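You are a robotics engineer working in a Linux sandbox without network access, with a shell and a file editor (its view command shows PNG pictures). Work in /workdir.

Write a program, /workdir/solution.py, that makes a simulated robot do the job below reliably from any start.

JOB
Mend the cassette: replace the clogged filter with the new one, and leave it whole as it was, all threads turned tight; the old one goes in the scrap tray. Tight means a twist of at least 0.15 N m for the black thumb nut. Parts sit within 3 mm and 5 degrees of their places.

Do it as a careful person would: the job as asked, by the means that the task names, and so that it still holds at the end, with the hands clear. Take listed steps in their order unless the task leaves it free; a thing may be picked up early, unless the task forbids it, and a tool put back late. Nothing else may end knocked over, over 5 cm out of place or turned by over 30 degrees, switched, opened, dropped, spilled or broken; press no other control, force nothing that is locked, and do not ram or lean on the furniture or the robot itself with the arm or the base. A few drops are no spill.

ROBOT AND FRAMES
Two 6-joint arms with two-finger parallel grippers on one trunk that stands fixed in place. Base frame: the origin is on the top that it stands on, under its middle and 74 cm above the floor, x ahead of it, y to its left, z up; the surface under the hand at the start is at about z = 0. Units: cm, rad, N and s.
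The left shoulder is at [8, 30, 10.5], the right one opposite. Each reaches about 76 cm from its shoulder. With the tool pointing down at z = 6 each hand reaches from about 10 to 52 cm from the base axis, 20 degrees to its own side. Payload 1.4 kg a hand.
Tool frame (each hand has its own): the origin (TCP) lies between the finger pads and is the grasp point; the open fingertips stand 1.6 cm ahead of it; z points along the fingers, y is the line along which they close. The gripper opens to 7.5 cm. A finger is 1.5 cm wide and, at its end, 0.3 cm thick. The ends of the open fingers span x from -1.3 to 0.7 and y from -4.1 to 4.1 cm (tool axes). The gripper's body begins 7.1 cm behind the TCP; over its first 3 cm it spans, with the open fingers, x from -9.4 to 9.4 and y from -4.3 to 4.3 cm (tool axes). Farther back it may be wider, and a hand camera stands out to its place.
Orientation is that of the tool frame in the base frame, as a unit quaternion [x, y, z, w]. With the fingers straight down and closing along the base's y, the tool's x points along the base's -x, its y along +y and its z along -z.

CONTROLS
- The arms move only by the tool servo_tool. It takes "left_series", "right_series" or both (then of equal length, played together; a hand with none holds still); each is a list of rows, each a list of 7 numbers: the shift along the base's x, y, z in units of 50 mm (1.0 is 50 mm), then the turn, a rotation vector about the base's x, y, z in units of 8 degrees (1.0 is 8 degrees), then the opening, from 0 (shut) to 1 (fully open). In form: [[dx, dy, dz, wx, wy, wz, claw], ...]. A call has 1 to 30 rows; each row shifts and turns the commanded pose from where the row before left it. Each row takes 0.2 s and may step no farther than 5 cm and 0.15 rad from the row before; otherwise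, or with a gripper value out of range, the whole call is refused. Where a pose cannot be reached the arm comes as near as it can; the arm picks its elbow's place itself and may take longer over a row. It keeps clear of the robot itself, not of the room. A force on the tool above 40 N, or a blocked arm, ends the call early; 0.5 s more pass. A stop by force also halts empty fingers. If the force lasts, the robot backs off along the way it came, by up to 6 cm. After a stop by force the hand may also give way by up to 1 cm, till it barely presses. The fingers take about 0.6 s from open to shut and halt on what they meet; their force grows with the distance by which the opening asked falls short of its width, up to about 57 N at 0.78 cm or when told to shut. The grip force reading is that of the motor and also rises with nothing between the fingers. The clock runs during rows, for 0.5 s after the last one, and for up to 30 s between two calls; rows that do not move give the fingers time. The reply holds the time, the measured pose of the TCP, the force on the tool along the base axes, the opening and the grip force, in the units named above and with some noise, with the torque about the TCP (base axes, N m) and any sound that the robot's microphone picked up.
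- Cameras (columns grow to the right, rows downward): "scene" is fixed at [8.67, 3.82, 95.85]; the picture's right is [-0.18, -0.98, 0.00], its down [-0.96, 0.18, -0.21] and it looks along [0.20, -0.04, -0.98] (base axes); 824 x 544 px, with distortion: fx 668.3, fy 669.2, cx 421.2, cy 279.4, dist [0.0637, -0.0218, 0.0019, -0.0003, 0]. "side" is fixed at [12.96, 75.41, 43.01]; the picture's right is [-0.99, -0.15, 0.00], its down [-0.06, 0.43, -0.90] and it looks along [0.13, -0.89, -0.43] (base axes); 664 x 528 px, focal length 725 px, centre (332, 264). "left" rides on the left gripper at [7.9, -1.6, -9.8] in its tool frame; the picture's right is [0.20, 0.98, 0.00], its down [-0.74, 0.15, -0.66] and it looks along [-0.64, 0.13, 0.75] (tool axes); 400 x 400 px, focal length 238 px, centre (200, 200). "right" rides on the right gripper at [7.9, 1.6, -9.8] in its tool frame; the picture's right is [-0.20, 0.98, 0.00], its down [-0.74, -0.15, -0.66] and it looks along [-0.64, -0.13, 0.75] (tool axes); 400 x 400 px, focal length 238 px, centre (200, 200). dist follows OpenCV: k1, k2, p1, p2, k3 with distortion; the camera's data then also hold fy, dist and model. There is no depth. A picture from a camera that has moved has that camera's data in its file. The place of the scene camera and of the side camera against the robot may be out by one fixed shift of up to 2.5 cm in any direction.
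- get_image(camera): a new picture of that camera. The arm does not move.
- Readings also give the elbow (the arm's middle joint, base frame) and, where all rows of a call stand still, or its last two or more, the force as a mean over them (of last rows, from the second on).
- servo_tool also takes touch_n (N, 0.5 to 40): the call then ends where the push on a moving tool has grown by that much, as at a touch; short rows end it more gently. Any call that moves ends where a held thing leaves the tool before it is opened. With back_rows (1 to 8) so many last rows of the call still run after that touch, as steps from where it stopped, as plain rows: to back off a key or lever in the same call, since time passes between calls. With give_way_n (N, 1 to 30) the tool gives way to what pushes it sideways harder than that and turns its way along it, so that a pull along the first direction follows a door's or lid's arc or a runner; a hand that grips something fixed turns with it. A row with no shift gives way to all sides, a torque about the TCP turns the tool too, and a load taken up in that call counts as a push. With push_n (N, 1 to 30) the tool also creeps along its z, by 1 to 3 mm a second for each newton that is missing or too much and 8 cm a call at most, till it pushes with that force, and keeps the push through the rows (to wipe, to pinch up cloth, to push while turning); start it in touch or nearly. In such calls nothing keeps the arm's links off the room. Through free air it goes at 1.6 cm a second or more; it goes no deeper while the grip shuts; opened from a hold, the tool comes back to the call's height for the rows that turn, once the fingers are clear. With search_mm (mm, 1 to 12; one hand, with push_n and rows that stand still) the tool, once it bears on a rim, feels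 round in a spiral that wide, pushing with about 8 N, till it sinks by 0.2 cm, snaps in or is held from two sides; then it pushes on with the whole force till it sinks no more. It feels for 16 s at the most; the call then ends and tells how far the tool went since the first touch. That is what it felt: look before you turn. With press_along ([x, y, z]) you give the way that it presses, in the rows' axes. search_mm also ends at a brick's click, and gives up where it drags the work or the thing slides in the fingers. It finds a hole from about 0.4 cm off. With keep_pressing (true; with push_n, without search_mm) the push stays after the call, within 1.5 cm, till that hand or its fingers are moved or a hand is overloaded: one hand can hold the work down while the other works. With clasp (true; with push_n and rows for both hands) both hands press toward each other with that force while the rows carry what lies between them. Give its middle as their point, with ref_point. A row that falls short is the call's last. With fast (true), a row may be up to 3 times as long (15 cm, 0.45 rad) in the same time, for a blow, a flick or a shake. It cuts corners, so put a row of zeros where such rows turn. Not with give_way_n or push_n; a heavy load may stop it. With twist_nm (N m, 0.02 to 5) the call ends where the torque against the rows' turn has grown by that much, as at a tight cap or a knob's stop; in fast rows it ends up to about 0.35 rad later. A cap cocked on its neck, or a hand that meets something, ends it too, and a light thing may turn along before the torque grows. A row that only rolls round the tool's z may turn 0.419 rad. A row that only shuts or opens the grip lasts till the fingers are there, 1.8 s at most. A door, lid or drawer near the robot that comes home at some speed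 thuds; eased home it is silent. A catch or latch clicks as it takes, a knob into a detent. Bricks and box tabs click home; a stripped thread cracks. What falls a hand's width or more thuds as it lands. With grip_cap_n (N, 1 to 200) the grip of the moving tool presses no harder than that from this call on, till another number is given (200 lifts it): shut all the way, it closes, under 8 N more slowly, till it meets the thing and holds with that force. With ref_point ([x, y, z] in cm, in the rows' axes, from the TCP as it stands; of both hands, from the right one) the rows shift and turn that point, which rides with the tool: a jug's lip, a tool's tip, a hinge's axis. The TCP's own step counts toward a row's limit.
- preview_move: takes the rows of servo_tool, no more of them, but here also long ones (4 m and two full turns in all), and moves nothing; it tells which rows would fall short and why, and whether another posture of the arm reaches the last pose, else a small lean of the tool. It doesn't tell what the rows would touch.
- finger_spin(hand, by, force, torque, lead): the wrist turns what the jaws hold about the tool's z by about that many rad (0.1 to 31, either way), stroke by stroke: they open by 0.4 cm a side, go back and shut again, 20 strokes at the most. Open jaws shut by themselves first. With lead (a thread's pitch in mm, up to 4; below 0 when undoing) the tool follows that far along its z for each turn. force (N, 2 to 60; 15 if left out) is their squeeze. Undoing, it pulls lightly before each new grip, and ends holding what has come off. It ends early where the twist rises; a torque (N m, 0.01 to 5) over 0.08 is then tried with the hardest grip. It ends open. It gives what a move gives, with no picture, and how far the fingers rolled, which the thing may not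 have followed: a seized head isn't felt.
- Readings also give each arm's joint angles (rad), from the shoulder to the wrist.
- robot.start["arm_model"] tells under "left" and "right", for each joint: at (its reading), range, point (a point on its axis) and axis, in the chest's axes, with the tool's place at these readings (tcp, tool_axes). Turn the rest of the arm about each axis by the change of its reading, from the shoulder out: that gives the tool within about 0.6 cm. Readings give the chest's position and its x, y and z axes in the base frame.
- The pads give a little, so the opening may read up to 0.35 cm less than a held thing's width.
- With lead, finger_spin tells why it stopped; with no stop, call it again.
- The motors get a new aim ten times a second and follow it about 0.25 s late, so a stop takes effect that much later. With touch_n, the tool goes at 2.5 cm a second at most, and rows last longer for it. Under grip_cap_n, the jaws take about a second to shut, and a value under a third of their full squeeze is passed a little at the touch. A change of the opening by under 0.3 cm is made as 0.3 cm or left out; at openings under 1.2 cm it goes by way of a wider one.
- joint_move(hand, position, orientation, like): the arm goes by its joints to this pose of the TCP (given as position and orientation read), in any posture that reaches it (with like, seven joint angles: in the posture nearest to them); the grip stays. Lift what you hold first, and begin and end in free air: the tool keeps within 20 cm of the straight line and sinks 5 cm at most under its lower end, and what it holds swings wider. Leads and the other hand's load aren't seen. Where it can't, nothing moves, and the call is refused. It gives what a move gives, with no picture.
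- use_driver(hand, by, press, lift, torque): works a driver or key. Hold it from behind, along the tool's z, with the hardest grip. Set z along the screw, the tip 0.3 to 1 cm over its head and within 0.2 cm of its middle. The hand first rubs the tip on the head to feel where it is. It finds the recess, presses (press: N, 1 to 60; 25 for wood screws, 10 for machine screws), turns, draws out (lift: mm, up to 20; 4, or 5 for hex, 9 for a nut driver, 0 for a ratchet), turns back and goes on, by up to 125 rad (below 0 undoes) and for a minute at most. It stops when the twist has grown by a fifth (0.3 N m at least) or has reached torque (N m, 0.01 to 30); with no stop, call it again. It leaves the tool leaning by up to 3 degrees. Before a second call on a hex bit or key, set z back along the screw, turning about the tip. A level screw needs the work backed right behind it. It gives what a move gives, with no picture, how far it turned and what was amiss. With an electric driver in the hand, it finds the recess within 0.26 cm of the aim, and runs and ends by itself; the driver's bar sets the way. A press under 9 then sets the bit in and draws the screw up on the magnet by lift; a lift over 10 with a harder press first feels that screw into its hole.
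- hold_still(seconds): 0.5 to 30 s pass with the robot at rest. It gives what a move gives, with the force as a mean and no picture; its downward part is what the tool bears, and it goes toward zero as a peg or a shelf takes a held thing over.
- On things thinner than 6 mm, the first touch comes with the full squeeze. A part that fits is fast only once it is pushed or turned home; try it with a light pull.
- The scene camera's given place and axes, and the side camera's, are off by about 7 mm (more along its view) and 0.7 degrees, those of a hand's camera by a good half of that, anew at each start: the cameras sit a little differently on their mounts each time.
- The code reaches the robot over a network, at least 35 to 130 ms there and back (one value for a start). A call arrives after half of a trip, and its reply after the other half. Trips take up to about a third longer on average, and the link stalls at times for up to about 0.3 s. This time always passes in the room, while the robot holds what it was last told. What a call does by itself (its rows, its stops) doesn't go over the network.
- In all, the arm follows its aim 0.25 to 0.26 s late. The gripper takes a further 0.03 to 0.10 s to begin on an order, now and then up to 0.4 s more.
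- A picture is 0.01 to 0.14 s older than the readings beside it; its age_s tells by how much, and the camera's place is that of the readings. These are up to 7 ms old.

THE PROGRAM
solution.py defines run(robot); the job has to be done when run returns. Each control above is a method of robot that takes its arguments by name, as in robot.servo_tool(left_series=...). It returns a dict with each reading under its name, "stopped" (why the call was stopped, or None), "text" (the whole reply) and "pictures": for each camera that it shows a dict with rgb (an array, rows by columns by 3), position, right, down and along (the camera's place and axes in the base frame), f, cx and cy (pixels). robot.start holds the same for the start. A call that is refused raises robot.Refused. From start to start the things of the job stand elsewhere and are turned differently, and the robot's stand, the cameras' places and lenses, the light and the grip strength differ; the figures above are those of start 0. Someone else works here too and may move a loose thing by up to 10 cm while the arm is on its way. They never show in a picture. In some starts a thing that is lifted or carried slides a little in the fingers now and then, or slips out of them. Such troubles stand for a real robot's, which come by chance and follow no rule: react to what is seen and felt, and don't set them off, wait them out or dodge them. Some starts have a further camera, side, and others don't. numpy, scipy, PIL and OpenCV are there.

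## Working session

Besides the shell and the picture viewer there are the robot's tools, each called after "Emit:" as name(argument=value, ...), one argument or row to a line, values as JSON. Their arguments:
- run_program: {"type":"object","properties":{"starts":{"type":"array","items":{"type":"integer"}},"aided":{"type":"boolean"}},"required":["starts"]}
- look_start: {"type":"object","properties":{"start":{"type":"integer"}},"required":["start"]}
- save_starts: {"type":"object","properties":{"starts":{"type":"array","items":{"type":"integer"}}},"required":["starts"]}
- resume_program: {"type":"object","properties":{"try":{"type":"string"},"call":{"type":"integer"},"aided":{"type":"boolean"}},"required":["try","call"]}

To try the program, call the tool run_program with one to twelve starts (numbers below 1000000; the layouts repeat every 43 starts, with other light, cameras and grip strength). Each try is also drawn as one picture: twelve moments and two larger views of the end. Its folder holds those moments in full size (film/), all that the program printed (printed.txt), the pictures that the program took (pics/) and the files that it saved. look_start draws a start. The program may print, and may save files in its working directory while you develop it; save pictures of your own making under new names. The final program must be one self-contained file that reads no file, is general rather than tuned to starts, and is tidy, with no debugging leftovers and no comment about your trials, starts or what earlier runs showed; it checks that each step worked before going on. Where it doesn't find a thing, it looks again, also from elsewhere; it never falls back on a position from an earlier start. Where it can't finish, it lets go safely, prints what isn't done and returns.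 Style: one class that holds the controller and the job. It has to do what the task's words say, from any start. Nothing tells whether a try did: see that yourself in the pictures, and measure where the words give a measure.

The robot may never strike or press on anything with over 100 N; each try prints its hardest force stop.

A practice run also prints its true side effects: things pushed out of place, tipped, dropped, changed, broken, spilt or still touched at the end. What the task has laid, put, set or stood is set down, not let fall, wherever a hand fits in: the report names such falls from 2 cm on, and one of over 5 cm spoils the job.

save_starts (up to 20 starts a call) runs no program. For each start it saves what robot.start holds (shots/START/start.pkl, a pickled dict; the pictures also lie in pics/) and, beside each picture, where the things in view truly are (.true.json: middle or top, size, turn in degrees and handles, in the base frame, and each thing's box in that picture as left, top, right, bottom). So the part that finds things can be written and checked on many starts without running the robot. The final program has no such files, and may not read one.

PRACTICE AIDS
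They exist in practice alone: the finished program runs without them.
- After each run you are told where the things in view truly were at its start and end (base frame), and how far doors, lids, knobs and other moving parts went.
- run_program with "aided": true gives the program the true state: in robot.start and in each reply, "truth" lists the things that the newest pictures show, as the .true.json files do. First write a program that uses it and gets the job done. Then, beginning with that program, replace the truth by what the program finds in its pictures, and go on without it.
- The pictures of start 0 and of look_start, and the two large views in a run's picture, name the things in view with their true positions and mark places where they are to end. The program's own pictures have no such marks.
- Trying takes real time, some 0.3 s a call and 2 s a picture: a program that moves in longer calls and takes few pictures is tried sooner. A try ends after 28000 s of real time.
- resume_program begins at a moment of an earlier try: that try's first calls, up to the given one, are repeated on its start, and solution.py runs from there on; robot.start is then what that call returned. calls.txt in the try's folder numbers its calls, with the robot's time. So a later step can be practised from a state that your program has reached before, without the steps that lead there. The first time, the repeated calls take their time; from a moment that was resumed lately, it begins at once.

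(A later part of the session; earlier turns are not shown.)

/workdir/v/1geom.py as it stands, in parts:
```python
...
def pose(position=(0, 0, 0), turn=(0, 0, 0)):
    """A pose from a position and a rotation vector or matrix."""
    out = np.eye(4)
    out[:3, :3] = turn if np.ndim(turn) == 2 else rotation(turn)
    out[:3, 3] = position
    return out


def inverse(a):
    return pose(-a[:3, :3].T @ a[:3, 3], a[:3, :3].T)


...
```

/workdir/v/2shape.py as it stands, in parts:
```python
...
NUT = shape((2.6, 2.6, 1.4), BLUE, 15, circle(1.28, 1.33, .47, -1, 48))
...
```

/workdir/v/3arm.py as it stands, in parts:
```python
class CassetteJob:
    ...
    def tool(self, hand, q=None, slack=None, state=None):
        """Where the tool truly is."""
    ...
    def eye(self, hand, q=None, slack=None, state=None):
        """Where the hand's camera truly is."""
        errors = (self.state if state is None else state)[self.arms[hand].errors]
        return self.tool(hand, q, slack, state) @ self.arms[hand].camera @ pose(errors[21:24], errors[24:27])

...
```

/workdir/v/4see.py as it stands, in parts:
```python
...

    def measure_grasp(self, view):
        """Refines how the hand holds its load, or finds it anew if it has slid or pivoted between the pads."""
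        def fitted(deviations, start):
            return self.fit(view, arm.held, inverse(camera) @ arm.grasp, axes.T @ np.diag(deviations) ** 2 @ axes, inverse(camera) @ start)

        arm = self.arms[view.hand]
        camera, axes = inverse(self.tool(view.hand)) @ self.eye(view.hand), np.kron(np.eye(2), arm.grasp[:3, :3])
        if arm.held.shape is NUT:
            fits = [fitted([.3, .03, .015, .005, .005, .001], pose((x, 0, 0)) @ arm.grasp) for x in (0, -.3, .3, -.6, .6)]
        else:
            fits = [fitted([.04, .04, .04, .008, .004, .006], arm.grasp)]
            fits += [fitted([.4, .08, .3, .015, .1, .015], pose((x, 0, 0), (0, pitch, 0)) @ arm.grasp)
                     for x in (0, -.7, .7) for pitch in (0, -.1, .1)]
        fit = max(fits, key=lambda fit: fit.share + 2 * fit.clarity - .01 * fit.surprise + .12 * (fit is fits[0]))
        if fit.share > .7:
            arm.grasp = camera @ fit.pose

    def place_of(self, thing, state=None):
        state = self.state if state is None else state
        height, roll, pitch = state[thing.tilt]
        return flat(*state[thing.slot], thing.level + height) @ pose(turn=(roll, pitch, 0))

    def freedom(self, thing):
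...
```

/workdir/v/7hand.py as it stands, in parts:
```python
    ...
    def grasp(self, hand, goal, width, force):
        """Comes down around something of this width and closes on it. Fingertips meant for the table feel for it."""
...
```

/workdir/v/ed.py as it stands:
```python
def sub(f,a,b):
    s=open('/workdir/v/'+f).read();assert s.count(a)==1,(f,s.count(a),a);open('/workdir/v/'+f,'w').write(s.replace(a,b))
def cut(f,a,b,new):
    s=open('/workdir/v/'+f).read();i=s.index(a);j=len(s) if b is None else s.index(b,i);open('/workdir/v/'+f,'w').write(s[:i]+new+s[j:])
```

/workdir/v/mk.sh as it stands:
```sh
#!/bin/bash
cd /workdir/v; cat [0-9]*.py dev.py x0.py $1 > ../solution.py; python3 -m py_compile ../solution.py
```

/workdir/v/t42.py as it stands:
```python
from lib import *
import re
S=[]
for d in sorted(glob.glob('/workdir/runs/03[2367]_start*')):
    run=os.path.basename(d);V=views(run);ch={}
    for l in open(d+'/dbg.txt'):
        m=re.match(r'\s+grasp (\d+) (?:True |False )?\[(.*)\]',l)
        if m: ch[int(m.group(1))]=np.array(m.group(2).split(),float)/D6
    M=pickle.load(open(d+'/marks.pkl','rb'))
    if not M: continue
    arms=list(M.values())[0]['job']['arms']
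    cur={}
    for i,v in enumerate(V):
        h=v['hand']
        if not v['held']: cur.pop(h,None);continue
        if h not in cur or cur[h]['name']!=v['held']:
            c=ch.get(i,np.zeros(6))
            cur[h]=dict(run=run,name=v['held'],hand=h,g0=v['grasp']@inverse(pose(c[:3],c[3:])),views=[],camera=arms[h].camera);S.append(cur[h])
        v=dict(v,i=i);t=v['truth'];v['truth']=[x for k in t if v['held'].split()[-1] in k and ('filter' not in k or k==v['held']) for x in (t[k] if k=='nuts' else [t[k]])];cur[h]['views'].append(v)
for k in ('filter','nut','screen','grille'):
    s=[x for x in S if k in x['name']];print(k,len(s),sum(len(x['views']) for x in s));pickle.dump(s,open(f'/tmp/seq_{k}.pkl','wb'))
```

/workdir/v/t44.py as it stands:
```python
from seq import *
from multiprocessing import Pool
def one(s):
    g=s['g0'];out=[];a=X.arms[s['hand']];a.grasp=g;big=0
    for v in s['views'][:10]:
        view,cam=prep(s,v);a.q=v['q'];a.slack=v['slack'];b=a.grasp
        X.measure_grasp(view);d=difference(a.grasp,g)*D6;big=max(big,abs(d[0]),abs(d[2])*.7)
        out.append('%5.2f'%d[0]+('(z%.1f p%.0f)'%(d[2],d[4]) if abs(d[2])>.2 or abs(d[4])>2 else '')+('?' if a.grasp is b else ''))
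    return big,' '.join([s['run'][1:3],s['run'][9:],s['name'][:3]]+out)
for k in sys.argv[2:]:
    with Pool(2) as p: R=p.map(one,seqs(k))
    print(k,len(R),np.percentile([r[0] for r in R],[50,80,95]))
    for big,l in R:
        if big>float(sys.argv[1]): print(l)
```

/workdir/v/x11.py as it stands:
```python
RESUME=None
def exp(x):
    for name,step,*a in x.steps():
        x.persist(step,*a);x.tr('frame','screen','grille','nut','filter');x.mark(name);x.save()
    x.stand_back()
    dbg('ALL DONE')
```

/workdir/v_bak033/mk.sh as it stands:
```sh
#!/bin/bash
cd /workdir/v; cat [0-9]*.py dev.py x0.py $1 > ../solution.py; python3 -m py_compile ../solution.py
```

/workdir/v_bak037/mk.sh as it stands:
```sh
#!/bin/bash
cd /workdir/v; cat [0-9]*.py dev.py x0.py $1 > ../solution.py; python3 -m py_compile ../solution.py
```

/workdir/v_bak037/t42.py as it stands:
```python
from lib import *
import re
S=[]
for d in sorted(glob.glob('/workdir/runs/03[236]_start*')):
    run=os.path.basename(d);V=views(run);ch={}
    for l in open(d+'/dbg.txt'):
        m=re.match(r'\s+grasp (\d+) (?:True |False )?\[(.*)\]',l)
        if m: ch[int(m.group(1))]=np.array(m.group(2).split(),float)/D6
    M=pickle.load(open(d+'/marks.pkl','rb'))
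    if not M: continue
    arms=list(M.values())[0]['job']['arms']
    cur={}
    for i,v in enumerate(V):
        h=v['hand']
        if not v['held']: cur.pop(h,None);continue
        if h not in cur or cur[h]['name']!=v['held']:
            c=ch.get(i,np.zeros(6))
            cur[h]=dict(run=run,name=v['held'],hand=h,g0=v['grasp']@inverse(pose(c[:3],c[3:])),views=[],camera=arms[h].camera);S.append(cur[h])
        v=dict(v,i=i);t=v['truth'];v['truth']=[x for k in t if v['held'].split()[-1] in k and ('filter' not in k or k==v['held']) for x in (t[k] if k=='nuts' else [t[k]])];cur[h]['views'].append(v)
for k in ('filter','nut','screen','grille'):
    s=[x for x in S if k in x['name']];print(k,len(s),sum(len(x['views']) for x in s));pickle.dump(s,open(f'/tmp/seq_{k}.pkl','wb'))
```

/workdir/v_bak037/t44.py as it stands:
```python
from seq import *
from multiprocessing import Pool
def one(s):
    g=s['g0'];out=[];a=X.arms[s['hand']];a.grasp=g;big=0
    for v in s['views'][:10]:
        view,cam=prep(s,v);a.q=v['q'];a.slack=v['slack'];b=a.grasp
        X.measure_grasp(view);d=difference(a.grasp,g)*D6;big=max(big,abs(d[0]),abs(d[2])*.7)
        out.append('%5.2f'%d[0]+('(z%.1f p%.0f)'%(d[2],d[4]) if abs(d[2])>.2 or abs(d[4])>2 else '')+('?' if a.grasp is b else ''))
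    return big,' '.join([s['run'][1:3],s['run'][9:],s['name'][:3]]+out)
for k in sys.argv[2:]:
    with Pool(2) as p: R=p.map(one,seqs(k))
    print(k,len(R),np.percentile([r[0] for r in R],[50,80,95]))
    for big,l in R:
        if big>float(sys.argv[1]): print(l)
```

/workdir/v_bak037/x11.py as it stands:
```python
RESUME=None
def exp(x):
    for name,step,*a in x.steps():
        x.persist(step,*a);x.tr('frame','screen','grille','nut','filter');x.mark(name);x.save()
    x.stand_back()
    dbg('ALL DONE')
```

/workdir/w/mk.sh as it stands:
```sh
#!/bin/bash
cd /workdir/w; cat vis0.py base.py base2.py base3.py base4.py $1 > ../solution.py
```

```bash
cd /workdir/v; cat seq.py; sed -i 's/03\[236\]_start/03[2367]_start/' t42.py; python3 t42.py; python3 t44.py .15 filter
```

```text
from lib import *
X=job(0)
def prep(s,v):
    x=X;h=s['hand'];a=x.arms[h];a.camera=s['camera'];a.lens=v['picture'];x.reading=dict(x.reading);x.reading[h+'_finger_gap']=v['gap'];a.held=None
    view=SimpleNamespace(hand=h,picture=v['picture'],rgb=v['picture']['rgb'],hidden=x.blind_spots(h,False)>0,q=v['q'],slack=v['slack'])
    x.state=v['state'].copy();a.held=x.things[s['name']]
    return view,inverse(v['tool'])@v['eye']
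def seqs(k): return pickle.load(open(f'/tmp/seq_{k}.pkl','rb'))
filter 73 386
nut 138 718
screen 75 334
grille 74 293
filter 73 [0.09 0.19 0.38]
32 12 new  0.01  0.02  0.05 -0.14(z0.3 p-4) -0.13(z0.3 p-4) -0.13(z0.3 p-4)
32 2 new -0.05 -0.05 -0.06 -0.07 -0.12 -0.16 -0.12 -0.12 -0.13 -0.11
32 26 clo -0.80(z0.3 p-0) -0.80(z0.3 p-0)
32 7 new  0.01  0.01  0.01  0.01 -0.01 -0.03 -0.09(z-0.0 p-4) -0.10(z-0.0 p-5) -0.20(z-0.0 p-9) -0.21(z-0.0 p-9)
33 16 new -0.07 -0.06 -0.07 -0.10(z0.3 p-1) -0.10(z0.3 p-1) -0.10(z0.3 p-1)
33 18 new  0.07(z0.3 p0)  0.10(z0.3 p0)  0.09(z0.3 p0)  0.08(z0.3 p0)  0.02(z0.2 p-1)  0.03(z0.2 p-1)  0.01(z0.2 p-1)
33 19 clo -0.07(z0.3 p1) -0.07(z0.2 p1)
33 33 new -0.01 -0.02 -0.02  0.00(z0.5 p-1) -0.04(z0.5 p-1) -0.02(z0.5 p-1)
36 10 new -0.09 -0.09 -0.09 -0.09 -0.13 -0.21(z0.0 p-5) -0.23(z0.0 p-6) -0.36(z0.0 p-11) -0.37(z-0.0 p-12) -0.38(z-0.0 p-12)
36 11 new  0.17  0.19  0.19  0.20  0.16  0.15
36 14 new  0.04  0.04 -0.05(z0.1 p-8)  0.28(z0.3 p-25)  0.33(z0.1 p-25)  0.37(z-0.1 p-26)  0.51(z-0.3 p-25)  0.43(z-0.4 p-24) -0.09(z-0.8 p-15) -0.56(z-0.9 p-15)
37 21 new -0.01 -0.01 -0.01  0.29  0.35  0.39
37 28 clo  0.01  0.15(z0.4 p-1)
37 28 new -0.00  0.00  0.09(z0.6 p-1)  0.09(z0.6 p-1) -0.03(z0.7 p-2) -0.01(z0.7 p-2) -0.01(z0.7 p-2)
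37 29 new -0.00  0.01  0.01 -0.19 -0.20 -0.20
37 30 new  0.19  0.19  0.19  0.18  0.16 -0.01 -0.07(z0.1 p-4) -0.10(z0.1 p-6) -0.20(z0.1 p-10) -0.22(z0.1 p-10)
37 31 clo -0.15 -0.15 -0.16
37 34 clo  0.16(z-0.2 p-1)  0.15
37 34 new  0.14  0.14  0.15  0.13(z0.4 p-0)  0.12(z0.4 p-1)  0.11(z0.4 p-1)
```

```bash
cd /workdir/v; cp 4see.py /tmp/4see_old.py; python3 t44.py .17 grille screen > /tmp/t44_old.txt; cat > e43.py <<'EOF'
from ed import *
cut('4see.py','    def measure_grasp(self, view):','    def place_of(','''    def measure_grasp(self, view):
        """Refines how the hand holds its load, or finds it anew if it has slid or pivoted between the pads."""
        def fitted(deviations, odds, x=0.0, pitch=0.0):
            fit = self.fit(view, arm.held, inverse(camera) @ arm.grasp, axes.T @ np.diag(deviations) ** 2 @ axes,
                           inverse(camera) @ pose((x, 0, 0), (0, pitch, 0)) @ arm.grasp)
            fit.score = fit.share + 2 * fit.clarity - .01 * fit.surprise + odds
            return fit

        arm = self.arms[view.hand]
        camera, axes = inverse(self.tool(view.hand)) @ self.eye(view.hand), np.kron(np.eye(2), arm.grasp[:3, :3])
        if arm.held.shape is NUT:
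            fits = [fitted([.3, .03, .015, .005, .005, .001], .12 * (x == 0), x) for x in (0, -.3, .3, -.6, .6)]
        else:
            fits = [fitted([.04, .04, .04, .008, .004, .006], .12)]
            for pitch in (0, -.1, .1):
                fits += [fitted([.05, .08, .3, .015, .1, .015], .03, 0, pitch)]
                fits += [fitted([.4, .08, .3, .015, .1, .015], -.06, x, pitch) for x in (0, -.7, .7)]
        fit = max(fits, key=lambda fit: fit.score)
        if fit.share > .7:
            arm.grasp = camera @ fit.pose

''')
EOF
python3 e43.py; ./mk.sh x11.py; python3 t44.py .15 filter; python3 t44.py .17 grille screen > /tmp/t44_new.txt; echo OLD; cat /tmp/t44_old.txt; echo NEW; cat /tmp/t44_new.txt
```

```text
filter 73 [0.08 0.16 0.31]
32 12 new  0.01  0.02  0.05 -0.00(z0.2 p-4) -0.01(z0.2 p-4) -0.02(z0.2 p-4)
32 26 clo  0.00? -0.66(z0.3 p-1)
32 7 new  0.01  0.01  0.01  0.01 -0.01 -0.03 -0.09(z-0.0 p-4) -0.10(z-0.0 p-5) -0.20(z-0.0 p-9) -0.21(z-0.0 p-9)
33 16 new -0.07 -0.06 -0.07 -0.10(z0.3 p-1) -0.10(z0.3 p-1) -0.10(z0.3 p-1)
33 18 new  0.04(z0.3 p-0)  0.09(z0.3 p0)  0.08(z0.3 p0)  0.07(z0.3 p0)  0.04(z0.2 p-1)  0.04(z0.2 p-1)  0.02(z0.2 p-1)
33 19 clo -0.01(z0.2 p1) -0.00(z0.2 p1)
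33 33 new -0.01 -0.02 -0.02 -0.02(z0.5 p-1) -0.05(z0.5 p-1) -0.04(z0.5 p-1)
36 10 new -0.09 -0.09 -0.09 -0.09 -0.13 -0.21(z0.0 p-5) -0.23(z0.0 p-6) -0.23(z-0.0 p-12) -0.24(z-0.0 p-12) -0.25(z-0.1 p-12)
36 11 new  0.01  0.26  0.26  0.26  0.26  0.24
36 14 new  0.01  0.01 -0.00(z0.1 p-8)  0.28(z0.3 p-25)  0.30(z0.1 p-25)  0.31(z-0.2 p-25)  0.32(z-0.4 p-26)  0.32(z-0.5 p-24) -0.10(z-0.8 p-15) -0.57(z-0.9 p-15)
37 28 clo  0.01  0.03(z0.4 p-0)
37 28 new -0.00  0.00  0.02(z0.7 p-1)  0.02(z0.7 p-1)  0.01(z0.7 p-2)  0.02(z0.7 p-2)  0.02(z0.7 p-2)
37 30 new  0.05  0.05  0.05  0.05  0.02 -0.01 -0.07(z0.1 p-4) -0.10(z0.1 p-6) -0.20(z0.1 p-10) -0.22(z0.1 p-10)
37 31 clo -0.01 -0.15 -0.16
37 34 clo  0.16(z-0.2 p-1)  0.15
37 34 new  0.14  0.14  0.15  0.13(z0.4 p-0)  0.12(z0.4 p-1)  0.11(z0.4 p-1)
OLD
grille 74 [0.09 0.14 0.39]
33 19 gri -0.15 -0.15 -0.14(z0.6 p-0) -0.15(z0.6 p-0) -0.15(z0.6 p-0) -0.15(z0.6 p0)
33 37 gri  0.19  0.18  0.19  0.18  0.18  0.18
36 10 gri -0.17 -0.17
36 9 gri  0.02  0.01(z0.4 p-0)  0.03(z0.4 p-0)
36 9 gri  0.14  0.14  0.13(z0.6 p-4)  0.13(z0.6 p-4)  0.13(z0.6 p-4)  0.13(z0.6 p-4)
37 22 gri  0.08(z0.6 p-1)  0.09(z0.6 p-1)  0.08(z0.6 p-1)  0.08(z0.6 p-1)  0.08(z0.6 p-1)  0.09(z0.6 p-1)
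37 25 gri -0.03 -0.02 -0.04 -0.10(z0.7 p1) -0.10(z0.7 p1)
37 28 gri -0.09(z0.3 p-0)
37 29 gri  0.12  0.12  0.10(z0.5 p-1)  0.10(z0.5 p-1)  0.10(z0.5 p-1)
37 34 gri  0.09  0.09  0.08(z0.5 p-1)  0.08(z0.5 p-0)  0.08(z0.5 p-0)
screen 75 [0.09 0.14 0.27]
32 12 scr -0.03  0.15(z-0.6 p5)  0.16(z-0.6 p5)
32 26 scr -0.26 -0.24 -0.24
33 37 scr -0.05 -0.04(z0.3 p-0) -0.04(z0.2 p-1)
33 5 scr  0.05  0.04 -0.03(z0.4 p-3) -0.03(z0.3 p-3) -0.03(z0.3 p-2) -0.03(z0.3 p-2)
36 14 scr  0.12  0.30(z-0.6 p6)  0.31(z-0.6 p6)
37 21 scr  0.09  0.12  0.13(z0.4 p-0)  0.13(z0.4 p-0)  0.11(z0.4 p-1)  0.10(z0.5 p-1)
37 24 scr -0.23 -0.23
37 24 scr  0.19  0.18  0.19  0.20  0.19  0.19
37 28 scr -0.00  0.00(z0.4 p-0)  0.00(z0.4 p0)  0.01(z0.4 p0)
NEW
grille 74 [0.09 0.14 0.39]
33 19 gri -0.15 -0.15 -0.14(z0.6 p-0) -0.15(z0.6 p-0) -0.15(z0.6 p-0) -0.15(z0.6 p0)
33 37 gri  0.19  0.18  0.19  0.18  0.18  0.18
36 10 gri -0.17 -0.17
36 9 gri  0.02  0.01(z0.4 p-0)  0.03(z0.4 p-0)
36 9 gri  0.14  0.14  0.13(z0.6 p-4)  0.13(z0.6 p-4)  0.13(z0.6 p-4)  0.13(z0.6 p-4)
37 22 gri  0.08(z0.6 p-1)  0.09(z0.6 p-1)  0.08(z0.6 p-1)  0.08(z0.6 p-1)  0.08(z0.6 p-1)  0.09(z0.6 p-1)
37 25 gri -0.03 -0.02 -0.04 -0.09(z0.7 p1) -0.10(z0.7 p1)
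37 28 gri -0.09(z0.3 p-0)
37 29 gri  0.12  0.12  0.10(z0.5 p-1)  0.10(z0.5 p-1)  0.10(z0.5 p-1)
37 34 gri  0.09  0.09  0.08(z0.5 p-1)  0.08(z0.5 p-0)  0.08(z0.5 p-0)
screen 75 [0.09 0.14 0.27]
32 12 scr -0.03  0.15(z-0.6 p5)  0.16(z-0.6 p5)
32 26 scr -0.26 -0.24 -0.24
33 37 scr -0.05 -0.04(z0.3 p-0) -0.04(z0.2 p-1)
33 5 scr  0.05  0.04 -0.03(z0.3 p-3) -0.03(z0.3 p-3) -0.03(z0.3 p-2) -0.03(z0.3 p-2)
36 14 scr  0.12  0.30(z-0.6 p6)  0.31(z-0.6 p5)
37 21 scr  0.09  0.12  0.12(z0.4 p-0)  0.13(z0.4 p-0)  0.11(z0.4 p-1)  0.10(z0.5 p-1)
37 24 scr -0.23 -0.23
37 24 scr  0.17  0.18  0.19  0.20  0.18  0.19
37 28 scr -0.00  0.00(z0.4 p-0)  0.00(z0.4 p0)  0.01(z0.4 p0)
```

```bash
cd /workdir/v; ./mk.sh x11.py; grep -h "slipped" ../runs/03[2-7]_start*/dbg.txt | sed 's/ out of.*//' | sort | uniq -c; grep -l DROP ../runs/03[2-7]*/dbg.txt | cut -d/ -f3 | cut -c1-3 | uniq -c
```

```text
      2 PRINT Trying again: the clogged filter slipped
     11 PRINT Trying again: the grille slipped
      1 PRINT Trying again: the left nut slipped
      3 PRINT Trying again: the new filter slipped
      2 PRINT Trying again: the right nut slipped
     10 PRINT Trying again: the screen slipped
     11 036
```

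Emit:
run_program(
  starts=[78,79,81,83,84,85,50,70,82,66,61,69],
  aided=true,
)

```text
start 78: the program ran to its end; ended at 1490 s after 717 calls; force stops 0; side effects: none; picture: runs/038_start78/film.png
truly, at the start (base frame, cm): cassette frame middle [28.6, -0.4, 2.8], turned -145.0 degrees; carbon pad middle [28.6, -0.4, 0.7], turned -145.0 degrees; new filter middle [13.9, 13.1, 0.8], turned 2.0 degrees; dust screen middle [28.6, -0.4, 3.1], turned -145.0 degrees; grille middle [28.6, -0.4, 3.9], turned -145.0 degrees; black thumb nut middle [36.8, 5.3, 5.0], turned -145.0 degrees; black thumb nut middle [20.3, -6.1, 5.0], turned -145.0 degrees; clogged filter middle [28.6, -0.4, 1.9], turned -145.0 degrees; scrap tray top [25.7, -28.2, 0.4], turned -107.0 degrees; battery lid middle [38.7, 29.2, 1.7], turned -90.0 degrees; black battery middle [31.9, 31.4, 1.5], turned -90.0 degrees; black battery middle [31.9, 27.0, 1.5], turned -90.0 degrees; parts board middle [32.9, 34.2, 0.8], turned -90.0 degrees; circuit board middle [35.9, 39.3, 2.1], turned -92.0 degrees; infrared window middle [25.3, 29.2, 1.4], turned -87.0 degrees; scrap tray middle [25.7, -28.2, 1.4], turned -107.0 degrees
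truly, at the end (base frame, cm): cassette frame middle [28.5, -0.2, 2.8], turned -146.0 degrees; carbon pad middle [28.5, -0.3, 0.7], turned -146.0 degrees; new filter middle [28.5, -0.3, 1.9], turned -146.0 degrees; dust screen middle [28.5, -0.2, 3.1], turned -146.0 degrees; grille middle [28.5, -0.2, 3.9], turned -146.0 degrees; black thumb nut middle [36.8, 5.3, 5.0], turned 155.0 degrees; black thumb nut middle [20.2, -5.8, 5.0], turned 108.0 degrees; clogged filter middle [25.8, -28.3, 1.2], turned 163.0 degrees; scrap tray top [25.7, -28.2, 0.4], turned -107.0 degrees; key mat middle [26.1, 39.4, 1.2], turned -90.0 degrees; infrared window middle [25.3, 29.2, 1.4], turned -87.0 degrees; black battery middle [31.9, 31.4, 1.5], turned -90.0 degrees; parts board middle [32.9, 34.2, 0.8], turned -90.0 degrees; circuit board middle [35.9, 39.3, 2.1], turned -92.0 degrees; scrap tray middle [25.7, -28.2, 1.4], turned -107.0 degrees; black battery middle [31.9, 27.0, 1.5], turned -90.0 degrees

start 79: the program ran to its end; ended at 1365 s after 708 calls; force stops 0; side effects: none; picture: runs/038_start79/film.png
truly, at the start (base frame, cm): cassette frame middle [37.1, -6.4, 2.8], turned -149.0 degrees; carbon pad middle [37.1, -6.4, 0.7], turned -149.0 degrees; new filter middle [37.4, 23.0, 0.8], turned 130.0 degrees; dust screen middle [37.1, -6.4, 3.1], turned -149.0 degrees; grille middle [37.1, -6.4, 3.9], turned -149.0 degrees; black thumb nut middle [45.6, -1.2, 5.0], turned -149.0 degrees; black thumb nut middle [28.5, -11.6, 5.0], turned -149.0 degrees; clogged filter middle [37.1, -6.4, 1.9], turned -149.0 degrees; scrap tray top [26.6, -26.7, 0.4], turned -89.0 degrees; battery lid middle [38.7, 39.2, 1.7], turned -90.0 degrees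; black battery middle [31.9, 37.0, 1.5], turned -90.0 degrees; black battery middle [31.9, 41.4, 1.5], turned -90.0 degrees; scrap tray middle [26.6, -26.7, 1.4], turned -89.0 degrees; parts board middle [32.9, 44.2, 0.8], turned -90.0 degrees; circuit board middle [35.9, 49.3, 2.1], turned -92.0 degrees; key mat middle [26.1, 49.4, 1.2], turned -90.0 degrees
truly, at the end (base frame, cm): cassette frame middle [37.1, -6.5, 2.8], turned -149.0 degrees; carbon pad middle [37.1, -6.5, 0.7], turned -149.0 degrees; new filter middle [37.1, -6.5, 1.9], turned 31.0 degrees; dust screen middle [37.1, -6.6, 3.1], turned -149.0 degrees; grille middle [37.1, -6.6, 3.9], turned -149.0 degrees; black thumb nut middle [45.7, -1.4, 5.0], turned 93.0 degrees; black thumb nut middle [28.5, -11.6, 5.0], turned 9.0 degrees; clogged filter middle [26.7, -26.7, 1.2], turned -179.0 degrees; scrap tray top [26.6, -26.7, 0.4], turned -89.0 degrees; black battery middle [31.9, 37.0, 1.5], turned -90.0 degrees; parts board middle [32.9, 44.2, 0.8], turned -90.0 degrees; key mat middle [26.1, 49.4, 1.2], turned -90.0 degrees; scrap tray middle [26.6, -26.7, 1.4], turned -89.0 degrees; battery lid middle [38.7, 39.2, 1.7], turned -90.0 degrees; circuit board middle [35.9, 49.3, 2.1], turned -92.0 degrees; remote control leaflet middle [58.3, 61.0, 13.3], turned -90.0 degrees

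start 81: the program ran to its end; ended at 1587 s after 785 calls; force stops 0; side effects: none; picture: runs/038_start81/film.png
truly, at the start (base frame, cm): cassette frame middle [17.9, 1.9, 2.8], turned -77.0 degrees; carbon pad middle [17.9, 1.9, 0.7], turned -77.0 degrees; new filter middle [37.1, 4.0, 0.8], turned 143.0 degrees; dust screen middle [17.9, 1.9, 3.1], turned -77.0 degrees; grille middle [17.9, 1.9, 3.9], turned -77.0 degrees; black thumb nut middle [15.6, 11.7, 5.0], turned -77.0 degrees; black thumb nut middle [20.2, -7.8, 5.0], turned -77.0 degrees; clogged filter middle [17.9, 1.9, 1.9], turned -77.0 degrees; scrap tray top [37.5, -14.2, 0.4], turned 72.0 degrees; battery lid middle [38.7, 39.2, 1.7], turned -90.0 degrees; black battery middle [31.9, 37.0, 1.5], turned -90.0 degrees; black battery middle [31.9, 41.4, 1.5], turned -90.0 degrees; scrap tray middle [37.5, -14.2, 1.4], turned 72.0 degrees; parts board middle [32.9, 44.2, 0.8], turned -90.0 degrees; circuit board middle [35.9, 49.3, 2.1], turned -92.0 degrees; filter cassette leaflet middle [64.2, -4.1, 13.3], turned -91.0 degrees
truly, at the end (base frame, cm): cassette frame middle [17.8, 2.1, 2.8], turned -77.0 degrees; carbon pad middle [17.9, 2.0, 0.7], turned -77.0 degrees; new filter middle [17.9, 2.0, 1.9], turned 102.0 degrees; dust screen middle [17.8, 2.1, 3.1], turned -77.0 degrees; grille middle [17.8, 2.0, 3.9], turned -77.0 degrees; black thumb nut middle [15.6, 11.8, 5.0], turned -147.0 degrees; black thumb nut middle [20.0, -7.7, 5.0], turned 174.0 degrees; clogged filter middle [37.7, -14.0, 1.2], turned 162.0 degrees; scrap tray top [37.5, -14.2, 0.4], turned 72.0 degrees; parts board middle [32.9, 44.2, 0.8], turned -90.0 degrees; scrap tray middle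 [37.5, -14.2, 1.4], turned 72.0 degrees; remote control leaflet middle [58.3, 61.0, 13.3], turned -90.0 degrees

start 83: the program ran to its end; ended at 1389 s after 709 calls; force stops 0; side effects: none; picture: runs/038_start83/film.png
truly, at the start (base frame, cm): cassette frame middle [33.0, -4.5, 2.8], turned -63.0 degrees; carbon pad middle [33.0, -4.5, 0.7], turned -63.0 degrees; new filter middle [23.8, 16.9, 0.8], turned 161.0 degrees; dust screen middle [33.0, -4.5, 3.1], turned -63.0 degrees; grille middle [33.0, -4.5, 3.9], turned -63.0 degrees; black thumb nut middle [28.5, 4.5, 5.0], turned -63.0 degrees; black thumb nut middle [37.4, -13.4, 5.0], turned -63.0 degrees; clogged filter middle [33.0, -4.5, 1.9], turned -63.0 degrees; scrap tray top [31.7, -27.9, 0.4], turned -88.0 degrees; battery lid middle [38.7, 39.2, 1.7], turned -90.0 degrees; scrap tray middle [31.7, -27.9, 1.4], turned -88.0 degrees; black battery middle [31.9, 37.0, 1.5], turned -90.0 degrees; black battery middle [31.9, 41.4, 1.5], turned -90.0 degrees; parts board middle [32.9, 44.2, 0.8], turned -90.0 degrees; infrared window middle [25.3, 39.2, 1.4], turned -87.0 degrees; circuit board middle [35.9, 49.3, 2.1], turned -92.0 degrees
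truly, at the end (base frame, cm): cassette frame middle [32.5, -4.9, 2.8], turned -65.0 degrees; carbon pad middle [32.4, -4.9, 0.7], turned -64.0 degrees; new filter middle [32.5, -4.9, 1.9], turned 116.0 degrees; dust screen middle [32.5, -4.9, 3.1], turned -64.0 degrees; grille middle [32.5, -4.9, 3.9], turned -64.0 degrees; black thumb nut middle [28.2, 4.1, 5.0], turned -117.0 degrees; black thumb nut middle [36.8, -13.9, 5.0], turned -165.0 degrees; clogged filter middle [31.6, -27.7, 1.2], turned -178.0 degrees; scrap tray top [31.7, -27.9, 0.4], turned -88.0 degrees; infrared window middle [25.3, 39.2, 1.4], turned -87.0 degrees; black battery middle [31.9, 37.0, 1.5], turned -90.0 degrees; black battery middle [31.9, 41.4, 1.5], turned -90.0 degrees; parts board middle [32.9, 44.2, 0.8], turned -90.0 degrees; key mat middle [26.1, 49.4, 1.2], turned -90.0 degrees; scrap tray middle [31.7, -27.9, 1.4], turned -88.0 degrees; battery lid middle [38.7, 39.2, 1.7], turned -90.0 degrees

start 84: the program ran to its end; ended at 519 s after 283 calls; force stops 0; side effects: fc grille is still touched; fc nut0 is still touched; picture: runs/038_start84/film.png
truly, at the start (base frame, cm): cassette frame middle [39.1, -5.3, 2.8], turned -127.0 degrees; carbon pad middle [39.1, -5.3, 0.7], turned -127.0 degrees; new filter middle [17.0, 5.0, 0.8], turned -132.0 degrees; dust screen middle [39.1, -5.3, 3.1], turned -127.0 degrees; grille middle [39.1, -5.3, 3.9], turned -127.0 degrees; black thumb nut middle [45.2, 2.7, 5.0], turned -127.0 degrees; black thumb nut middle [33.1, -13.3, 5.0], turned -127.0 degrees; clogged filter middle [39.1, -5.3, 1.9], turned -127.0 degrees; scrap tray top [29.3, -26.5, 0.4], turned -100.0 degrees; battery lid middle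 [38.7, 39.2, 1.7], turned -90.0 degrees; black battery middle [31.9, 37.0, 1.5], turned -90.0 degrees; scrap tray middle [29.3, -26.5, 1.4], turned -100.0 degrees; black battery middle [31.9, 41.4, 1.5], turned -90.0 degrees; parts board middle [32.9, 44.2, 0.8], turned -90.0 degrees; infrared window middle [25.3, 39.2, 1.4], turned -87.0 degrees; circuit board middle [35.9, 49.3, 2.1], turned -92.0 degrees
truly, at the end (base frame, cm): cassette frame middle [34.8, 24.7, 2.8], turned -98.0 degrees; carbon pad middle [34.8, 24.7, 0.7], turned -98.0 degrees; new filter middle [16.1, 4.6, 0.8], turned -132.0 degrees; dust screen middle [34.8, 24.7, 3.1], turned -98.0 degrees; grille middle [34.8, 24.7, 3.9], turned -98.0 degrees; black thumb nut middle [36.2, 34.6, 5.6], turned -14.0 degrees; black thumb nut middle [33.4, 14.8, 5.0], turned -107.0 degrees; clogged filter middle [34.8, 24.7, 1.9], turned -98.0 degrees; scrap tray top [29.3, -26.5, 0.4], turned -100.0 degrees; black battery middle [32.3, 38.7, 1.5], turned -89.0 degrees; battery lid middle [39.1, 41.0, 1.7], turned -90.0 degrees; black battery middle [32.3, 43.1, 1.5], turned -89.0 degrees; parts board middle [33.3, 45.9, 0.8], turned -89.0 degrees; infrared window middle [25.7, 40.8, 1.4], turned -86.0 degrees; scrap tray middle [29.3, -26.5, 1.4], turned -100.0 degrees; circuit board middle [36.2, 51.1, 2.1], turned -91.0 degrees

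start 85: the program ran to its end; ended at 1545 s after 777 calls; force stops 0; side effects: none; picture: runs/038_start85/film.png
truly, at the start (base frame, cm): cassette frame middle [21.8, -7.9, 2.8], turned -38.0 degrees; carbon pad middle [21.8, -7.9, 0.7], turned -38.0 degrees; new filter middle [28.6, 17.0, 0.8], turned -89.0 degrees; dust screen middle [21.8, -7.9, 3.1], turned -38.0 degrees; grille middle [21.8, -7.9, 3.9], turned -38.0 degrees; black thumb nut middle [13.9, -1.8, 5.0], turned -38.0 degrees; black thumb nut middle [29.7, -14.1, 5.0], turned -38.0 degrees; clogged filter middle [21.8, -7.9, 1.9], turned -38.0 degrees; scrap tray top [28.0, -25.1, 0.4], turned -91.0 degrees; battery lid middle [33.7, 34.2, 1.7], turned -90.0 degrees; black battery middle [26.9, 32.0, 1.5], turned -90.0 degrees; scrap tray middle [28.0, -25.1, 1.4], turned -91.0 degrees; black battery middle [26.9, 36.4, 1.5], turned -90.0 degrees; parts board middle [27.9, 39.2, 0.8], turned -90.0 degrees; circuit board middle [30.9, 44.3, 2.1], turned -92.0 degrees; infrared window middle [20.3, 34.2, 1.4], turned -87.0 degrees
truly, at the end (base frame, cm): cassette frame middle [21.6, -8.3, 2.8], turned -40.0 degrees; carbon pad middle [21.6, -8.3, 0.7], turned -39.0 degrees; new filter middle [21.6, -8.3, 1.9], turned -40.0 degrees; dust screen middle [21.6, -8.3, 3.1], turned -39.0 degrees; grille middle [21.7, -8.3, 3.9], turned -40.0 degrees; black thumb nut middle [13.9, -1.9, 5.0], turned -23.0 degrees; black thumb nut middle [29.3, -14.6, 5.0], turned 159.0 degrees; clogged filter middle [28.1, -25.0, 1.2], turned 179.0 degrees; scrap tray top [28.0, -25.1, 0.4], turned -91.0 degrees; black battery middle [26.9, 36.4, 1.5], turned -90.0 degrees; parts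 board middle [27.9, 39.2, 0.8], turned -90.0 degrees; black battery middle [26.9, 32.0, 1.5], turned -90.0 degrees; infrared window middle [20.3, 34.2, 1.4], turned -87.0 degrees; circuit board middle [30.9, 44.3, 2.1], turned -92.0 degrees; battery lid middle [33.7, 34.2, 1.7], turned -90.0 degrees; key mat middle [21.1, 44.4, 1.2], turned -90.0 degrees

start 50: the program ran to its end; ended at 1457 s after 751 calls; force stops 0; side effects: none; picture: runs/038_start50/film.png
truly, at the start (base frame, cm): cassette frame middle [41.6, -1.2, 2.8], turned -117.0 degrees; carbon pad middle [41.6, -1.2, 0.7], turned -117.0 degrees; new filter middle [20.1, -1.0, 0.8], turned 172.0 degrees; dust screen middle [41.6, -1.2, 3.1], turned -117.0 degrees; grille middle [41.6, -1.2, 3.9], turned -117.0 degrees; black thumb nut middle [46.1, 7.7, 5.0], turned -117.0 degrees; black thumb nut middle [37.1, -10.2, 5.0], turned -117.0 degrees; clogged filter middle [41.6, -1.2, 1.9], turned -117.0 degrees; scrap tray top [36.2, -29.6, 0.4], turned -129.0 degrees; battery lid middle [38.7, 29.2, 1.7], turned -90.0 degrees; scrap tray middle [36.2, -29.6, 1.4], turned -129.0 degrees; black battery middle [31.9, 31.4, 1.5], turned -90.0 degrees; black battery middle [31.9, 27.0, 1.5], turned -90.0 degrees; parts board middle [32.9, 34.2, 0.8], turned -90.0 degrees; circuit board middle [35.9, 39.3, 2.1], turned -92.0 degrees; infrared window middle [25.3, 29.2, 1.4], turned -87.0 degrees
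truly, at the end (base frame, cm): cassette frame middle [41.4, -1.0, 2.8], turned -117.0 degrees; carbon pad middle [41.4, -0.9, 0.7], turned -117.0 degrees; new filter middle [41.4, -0.9, 1.9], turned -117.0 degrees; dust screen middle [41.5, -0.9, 3.1], turned -117.0 degrees; grille middle [41.5, -0.9, 3.9], turned -117.0 degrees; black thumb nut middle [46.0, 7.9, 5.0], turned -101.0 degrees; black thumb nut middle [36.9, -9.9, 5.0], turned 163.0 degrees; clogged filter middle [36.0, -29.6, 1.2], turned 142.0 degrees; scrap tray top [36.2, -29.6, 0.4], turned -129.0 degrees; key mat middle [26.1, 39.4, 1.2], turned -90.0 degrees; infrared window middle [25.3, 29.2, 1.4], turned -87.0 degrees; black battery middle [31.9, 31.4, 1.5], turned -90.0 degrees; parts board middle [32.9, 34.2, 0.8], turned -90.0 degrees; circuit board middle [35.9, 39.3, 2.1], turned -92.0 degrees; scrap tray middle [36.2, -29.6, 1.4], turned -129.0 degrees; black battery middle [31.9, 27.0, 1.5], turned -90.0 degrees

start 70: the program ran to its end; ended at 1435 s after 732 calls; force stops 0; side effects: none; picture: runs/038_start70/film.png
truly, at the start (base frame, cm): cassette frame middle [39.5, -5.4, 2.8], turned -126.0 degrees; carbon pad middle [39.5, -5.4, 0.7], turned -126.0 degrees; new filter middle [19.5, 18.8, 0.8], turned 114.0 degrees; dust screen middle [39.5, -5.4, 3.1], turned -126.0 degrees; grille middle [39.5, -5.4, 3.9], turned -126.0 degrees; black thumb nut middle [45.3, 2.7, 5.0], turned -126.0 degrees; black thumb nut middle [33.6, -13.5, 5.0], turned -126.0 degrees; clogged filter middle [39.5, -5.4, 1.9], turned -126.0 degrees; scrap tray middle [31.2, -28.0, 1.4], turned -111.0 degrees; battery lid middle [38.7, 39.2, 1.7], turned -90.0 degrees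; black battery middle [31.9, 37.0, 1.5], turned -90.0 degrees; black battery middle [31.9, 41.4, 1.5], turned -90.0 degrees; parts board middle [32.9, 44.2, 0.8], turned -90.0 degrees; infrared window middle [25.3, 39.2, 1.4], turned -87.0 degrees; circuit board middle [35.9, 49.3, 2.1], turned -92.0 degrees; key mat middle [26.1, 49.4, 1.2], turned -90.0 degrees
truly, at the end (base frame, cm): cassette frame middle [39.3, -5.1, 2.8], turned -126.0 degrees; carbon pad middle [39.4, -5.1, 0.7], turned -126.0 degrees; new filter middle [39.4, -5.1, 1.9], turned 54.0 degrees; dust screen middle [39.3, -5.1, 3.1], turned -126.0 degrees; grille middle [39.3, -5.1, 3.9], turned -126.0 degrees; black thumb nut middle [45.3, 3.0, 5.0], turned 105.0 degrees; black thumb nut middle [33.4, -13.1, 5.0], turned 104.0 degrees; clogged filter middle [31.2, -28.0, 1.2], turned 159.0 degrees; scrap tray top [31.2, -28.0, 0.4], turned -111.0 degrees; infrared window middle [25.3, 39.2, 1.4], turned -87.0 degrees; black battery middle [31.9, 37.0, 1.5], turned -90.0 degrees; black battery middle [31.9, 41.4, 1.5], turned -90.0 degrees; key mat middle [26.1, 49.4, 1.2], turned -90.0 degrees; parts board middle [32.9, 44.2, 0.8], turned -90.0 degrees; scrap tray middle [31.2, -28.0, 1.4], turned -111.0 degrees; battery lid middle [38.7, 39.2, 1.7], turned -90.0 degrees

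start 82: the program ran to its end; ended at 1361 s after 704 calls; force stops 0; side effects: none; picture: runs/038_start82/film.png
truly, at the start (base frame, cm): cassette frame middle [33.4, -8.6, 2.8], turned -77.0 degrees; carbon pad middle [33.4, -8.6, 0.7], turned -77.0 degrees; new filter middle [16.7, 13.1, 0.8], turned -22.0 degrees; dust screen middle [33.4, -8.6, 3.1], turned -77.0 degrees; grille middle [33.4, -8.6, 3.9], turned -77.0 degrees; black thumb nut middle [31.1, 1.1, 5.0], turned -77.0 degrees; black thumb nut middle [35.7, -18.3, 5.0], turned -77.0 degrees; clogged filter middle [33.4, -8.6, 1.9], turned -77.0 degrees; scrap tray top [40.6, -35.7, 0.4], turned -64.0 degrees; battery lid middle [38.7, 29.2, 1.7], turned -90.0 degrees; scrap tray middle [40.6, -35.7, 1.4], turned -64.0 degrees; black battery middle [31.9, 31.4, 1.5], turned -90.0 degrees; black battery middle [31.9, 27.0, 1.5], turned -90.0 degrees; parts board middle [32.9, 34.2, 0.8], turned -90.0 degrees; circuit board middle [35.9, 39.3, 2.1], turned -92.0 degrees; infrared window middle [25.3, 29.2, 1.4], turned -87.0 degrees
truly, at the end (base frame, cm): cassette frame middle [33.1, -8.5, 2.8], turned -78.0 degrees; carbon pad middle [33.1, -8.5, 0.7], turned -77.0 degrees; new filter middle [33.1, -8.6, 1.9], turned -77.0 degrees; dust screen middle [33.2, -8.6, 3.1], turned -78.0 degrees; grille middle [33.1, -8.5, 3.9], turned -78.0 degrees; black thumb nut middle [31.0, 1.2, 5.0], turned -128.0 degrees; black thumb nut middle [35.3, -18.3, 5.0], turned -151.0 degrees; clogged filter middle [40.5, -35.5, 1.2], turned -153.0 degrees; scrap tray top [40.6, -35.7, 0.4], turned -64.0 degrees; key mat middle [26.1, 39.4, 1.2], turned -90.0 degrees; black battery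 middle [31.9, 31.4, 1.5], turned -90.0 degrees; parts board middle [32.9, 34.2, 0.8], turned -90.0 degrees; circuit board middle [35.9, 39.3, 2.1], turned -92.0 degrees; infrared window middle [25.3, 29.2, 1.4], turned -87.0 degrees; black battery middle [31.9, 27.0, 1.5], turned -90.0 degrees; scrap tray middle [40.6, -35.7, 1.4], turned -64.0 degrees

start 66: the program ran to its end; ended at 1677 s after 859 calls; force stops 0; side effects: none; picture: runs/038_start66/film.png
truly, at the start (base frame, cm): cassette frame middle [27.7, -28.3, 2.8], turned -85.0 degrees; carbon pad middle [27.7, -28.3, 0.7], turned -85.0 degrees; new filter middle [13.2, -10.9, 0.8], turned 146.0 degrees; dust screen middle [27.7, -28.3, 3.1], turned -85.0 degrees; grille middle [27.7, -28.3, 3.9], turned -85.0 degrees; black thumb nut middle [26.9, -18.4, 5.0], turned -85.0 degrees; black thumb nut middle [28.6, -38.3, 5.0], turned -85.0 degrees; clogged filter middle [27.7, -28.3, 1.9], turned -85.0 degrees; scrap tray top [34.5, -57.5, 0.4], turned -118.0 degrees; circuit board middle [35.9, 19.3, 2.1], turned -92.0 degrees; remote control leaflet middle [58.3, 31.0, 13.3], turned -90.0 degrees; front shell middle [32.4, 43.3, 2.2], turned -89.0 degrees; parts board middle [32.9, 14.2, 0.8], turned -90.0 degrees; filter cassette leaflet middle [61.8, -27.6, 13.3], turned -94.0 degrees; black battery middle [31.9, 11.4, 1.5], turned -90.0 degrees; battery lid middle [38.7, 9.2, 1.7], turned -90.0 degrees
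truly, at the end (base frame, cm): cassette frame middle [27.7, -28.2, 2.8], turned -85.0 degrees; carbon pad middle [27.6, -28.2, 0.7], turned -85.0 degrees; new filter middle [27.6, -28.2, 1.9], turned 95.0 degrees; dust screen middle [27.7, -28.3, 3.1], turned -85.0 degrees; grille middle [27.7, -28.3, 3.9], turned -85.0 degrees; black thumb nut middle [26.8, -18.3, 5.0], turned -143.0 degrees; black thumb nut middle [28.5, -38.2, 5.0], turned 177.0 degrees; clogged filter middle [34.7, -57.6, 1.2], turned 152.0 degrees; scrap tray top [34.5, -57.5, 0.4], turned -118.0 degrees; front shell middle [32.4, 43.3, 2.2], turned -89.0 degrees; parts board middle [32.9, 47.8, 0.8], turned -90.0 degrees; circuit board middle [35.9, 19.3, 2.1], turned -92.0 degrees; scrap tray middle [34.5, -57.5, 1.4], turned -118.0 degrees; parts board middle [32.9, 14.2, 0.8], turned -90.0 degrees; black battery middle [31.9, 11.4, 1.5], turned -90.0 degrees; infrared window middle [25.3, 9.2, 1.4], turned -87.0 degrees

start 61: the program ran to its end; ended at 1363 s after 693 calls; force stops 0; side effects: none; picture: runs/038_start61/film.png
truly, at the start (base frame, cm): cassette frame middle [27.7, -1.0, 2.8], turned -69.0 degrees; carbon pad middle [27.7, -1.0, 0.7], turned -69.0 degrees; new filter middle [15.8, 23.7, 0.8], turned -85.0 degrees; dust screen middle [27.7, -1.0, 3.1], turned -69.0 degrees; grille middle [27.7, -1.0, 3.9], turned -69.0 degrees; black thumb nut middle [24.1, 8.3, 5.0], turned -69.0 degrees; black thumb nut middle [31.4, -10.3, 5.0], turned -69.0 degrees; clogged filter middle [27.7, -1.0, 1.9], turned -69.0 degrees; scrap tray top [28.5, -20.7, 0.4], turned -94.0 degrees; battery lid middle [28.7, 39.2, 1.7], turned -90.0 degrees; scrap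 tray middle [28.5, -20.7, 1.4], turned -94.0 degrees; black battery middle [21.9, 37.0, 1.5], turned -90.0 degrees; black battery middle [21.9, 41.4, 1.5], turned -90.0 degrees; parts board middle [22.9, 44.2, 0.8], turned -90.0 degrees; filter cassette leaflet middle [54.0, 8.1, 13.3], turned -89.0 degrees; circuit board middle [25.9, 49.3, 2.1], turned -92.0 degrees
truly, at the end (base frame, cm): cassette frame middle [27.2, -0.4, 2.8], turned -75.0 degrees; carbon pad middle [27.2, -0.4, 0.7], turned -75.0 degrees; new filter middle [27.2, -0.5, 1.9], turned -75.0 degrees; dust screen middle [27.2, -0.4, 3.1], turned -75.0 degrees; grille middle [27.2, -0.4, 3.9], turned -75.0 degrees; black thumb nut middle [24.6, 9.2, 5.0], turned -167.0 degrees; black thumb nut middle [29.8, -10.1, 5.0], turned -133.0 degrees; clogged filter middle [28.8, -20.7, 1.2], turned 176.0 degrees; scrap tray top [28.5, -20.7, 0.4], turned -94.0 degrees; battery lid middle [28.7, 39.2, 1.7], turned -90.0 degrees; black battery middle [21.9, 37.0, 1.5], turned -90.0 degrees; black battery middle [21.9, 41.4, 1.5], turned -90.0 degrees; parts board middle [22.9, 44.2, 0.8], turned -90.0 degrees; infrared window middle [15.3, 39.2, 1.4], turned -87.0 degrees; circuit board middle [25.9, 49.3, 2.1], turned -92.0 degrees; scrap tray middle [28.5, -20.7, 1.4], turned -94.0 degrees

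start 69: the program ran to its end; ended at 1889 s after 922 calls; force stops 1, the hardest at 40 N; side effects: none; picture: runs/038_start69/film.png
truly, at the start (base frame, cm): cassette frame middle [40.3, 3.8, 2.8], turned -62.0 degrees; carbon pad middle [40.3, 3.8, 0.7], turned -62.0 degrees; new filter middle [26.8, 15.7, 0.8], turned 91.0 degrees; dust screen middle [40.3, 3.8, 3.1], turned -62.0 degrees; grille middle [40.3, 3.8, 3.9], turned -62.0 degrees; black thumb nut middle [35.6, 12.6, 5.0], turned -62.0 degrees; black thumb nut middle [45.1, -5.0, 5.0], turned -62.0 degrees; clogged filter middle [40.3, 3.8, 1.9], turned -62.0 degrees; scrap tray top [15.3, -2.0, 0.4], turned -170.0 degrees; battery lid middle [38.7, 39.2, 1.7], turned -90.0 degrees; black battery middle [31.9, 37.0, 1.5], turned -90.0 degrees; black battery middle [31.9, 41.4, 1.5], turned -90.0 degrees; parts board middle [32.9, 44.2, 0.8], turned -90.0 degrees; infrared window middle [25.3, 39.2, 1.4], turned -87.0 degrees; circuit board middle [35.9, 49.3, 2.1], turned -92.0 degrees; filter cassette leaflet middle [64.4, -5.6, 13.3], turned -83.0 degrees
truly, at the end (base frame, cm): cassette frame middle [40.2, 3.5, 2.8], turned -62.0 degrees; carbon pad middle [40.2, 3.6, 0.7], turned -62.0 degrees; new filter middle [40.2, 3.5, 1.9], turned 118.0 degrees; dust screen middle [40.2, 3.6, 3.1], turned -62.0 degrees; grille middle [40.2, 3.6, 3.9], turned -62.0 degrees; black thumb nut middle [35.5, 12.4, 5.0], turned 148.0 degrees; black thumb nut middle [44.8, -5.3, 5.0], turned 12.0 degrees; clogged filter middle [15.8, -2.1, 1.2], turned -81.0 degrees; scrap tray top [15.3, -2.0, 0.4], turned -170.0 degrees; infrared window middle [25.3, 39.2, 1.4], turned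 -87.0 degrees; black battery middle [31.9, 37.0, 1.5], turned -90.0 degrees; parts board middle [32.9, 44.2, 0.8], turned -90.0 degrees; key mat middle [26.1, 49.4, 1.2], turned -90.0 degrees; battery lid middle [38.7, 39.2, 1.7], turned -90.0 degrees; front shell middle [32.4, 73.3, 2.2], turned -89.0 degrees; remote control leaflet middle [58.3, 61.0, 13.3], turned -90.0 degrees
```

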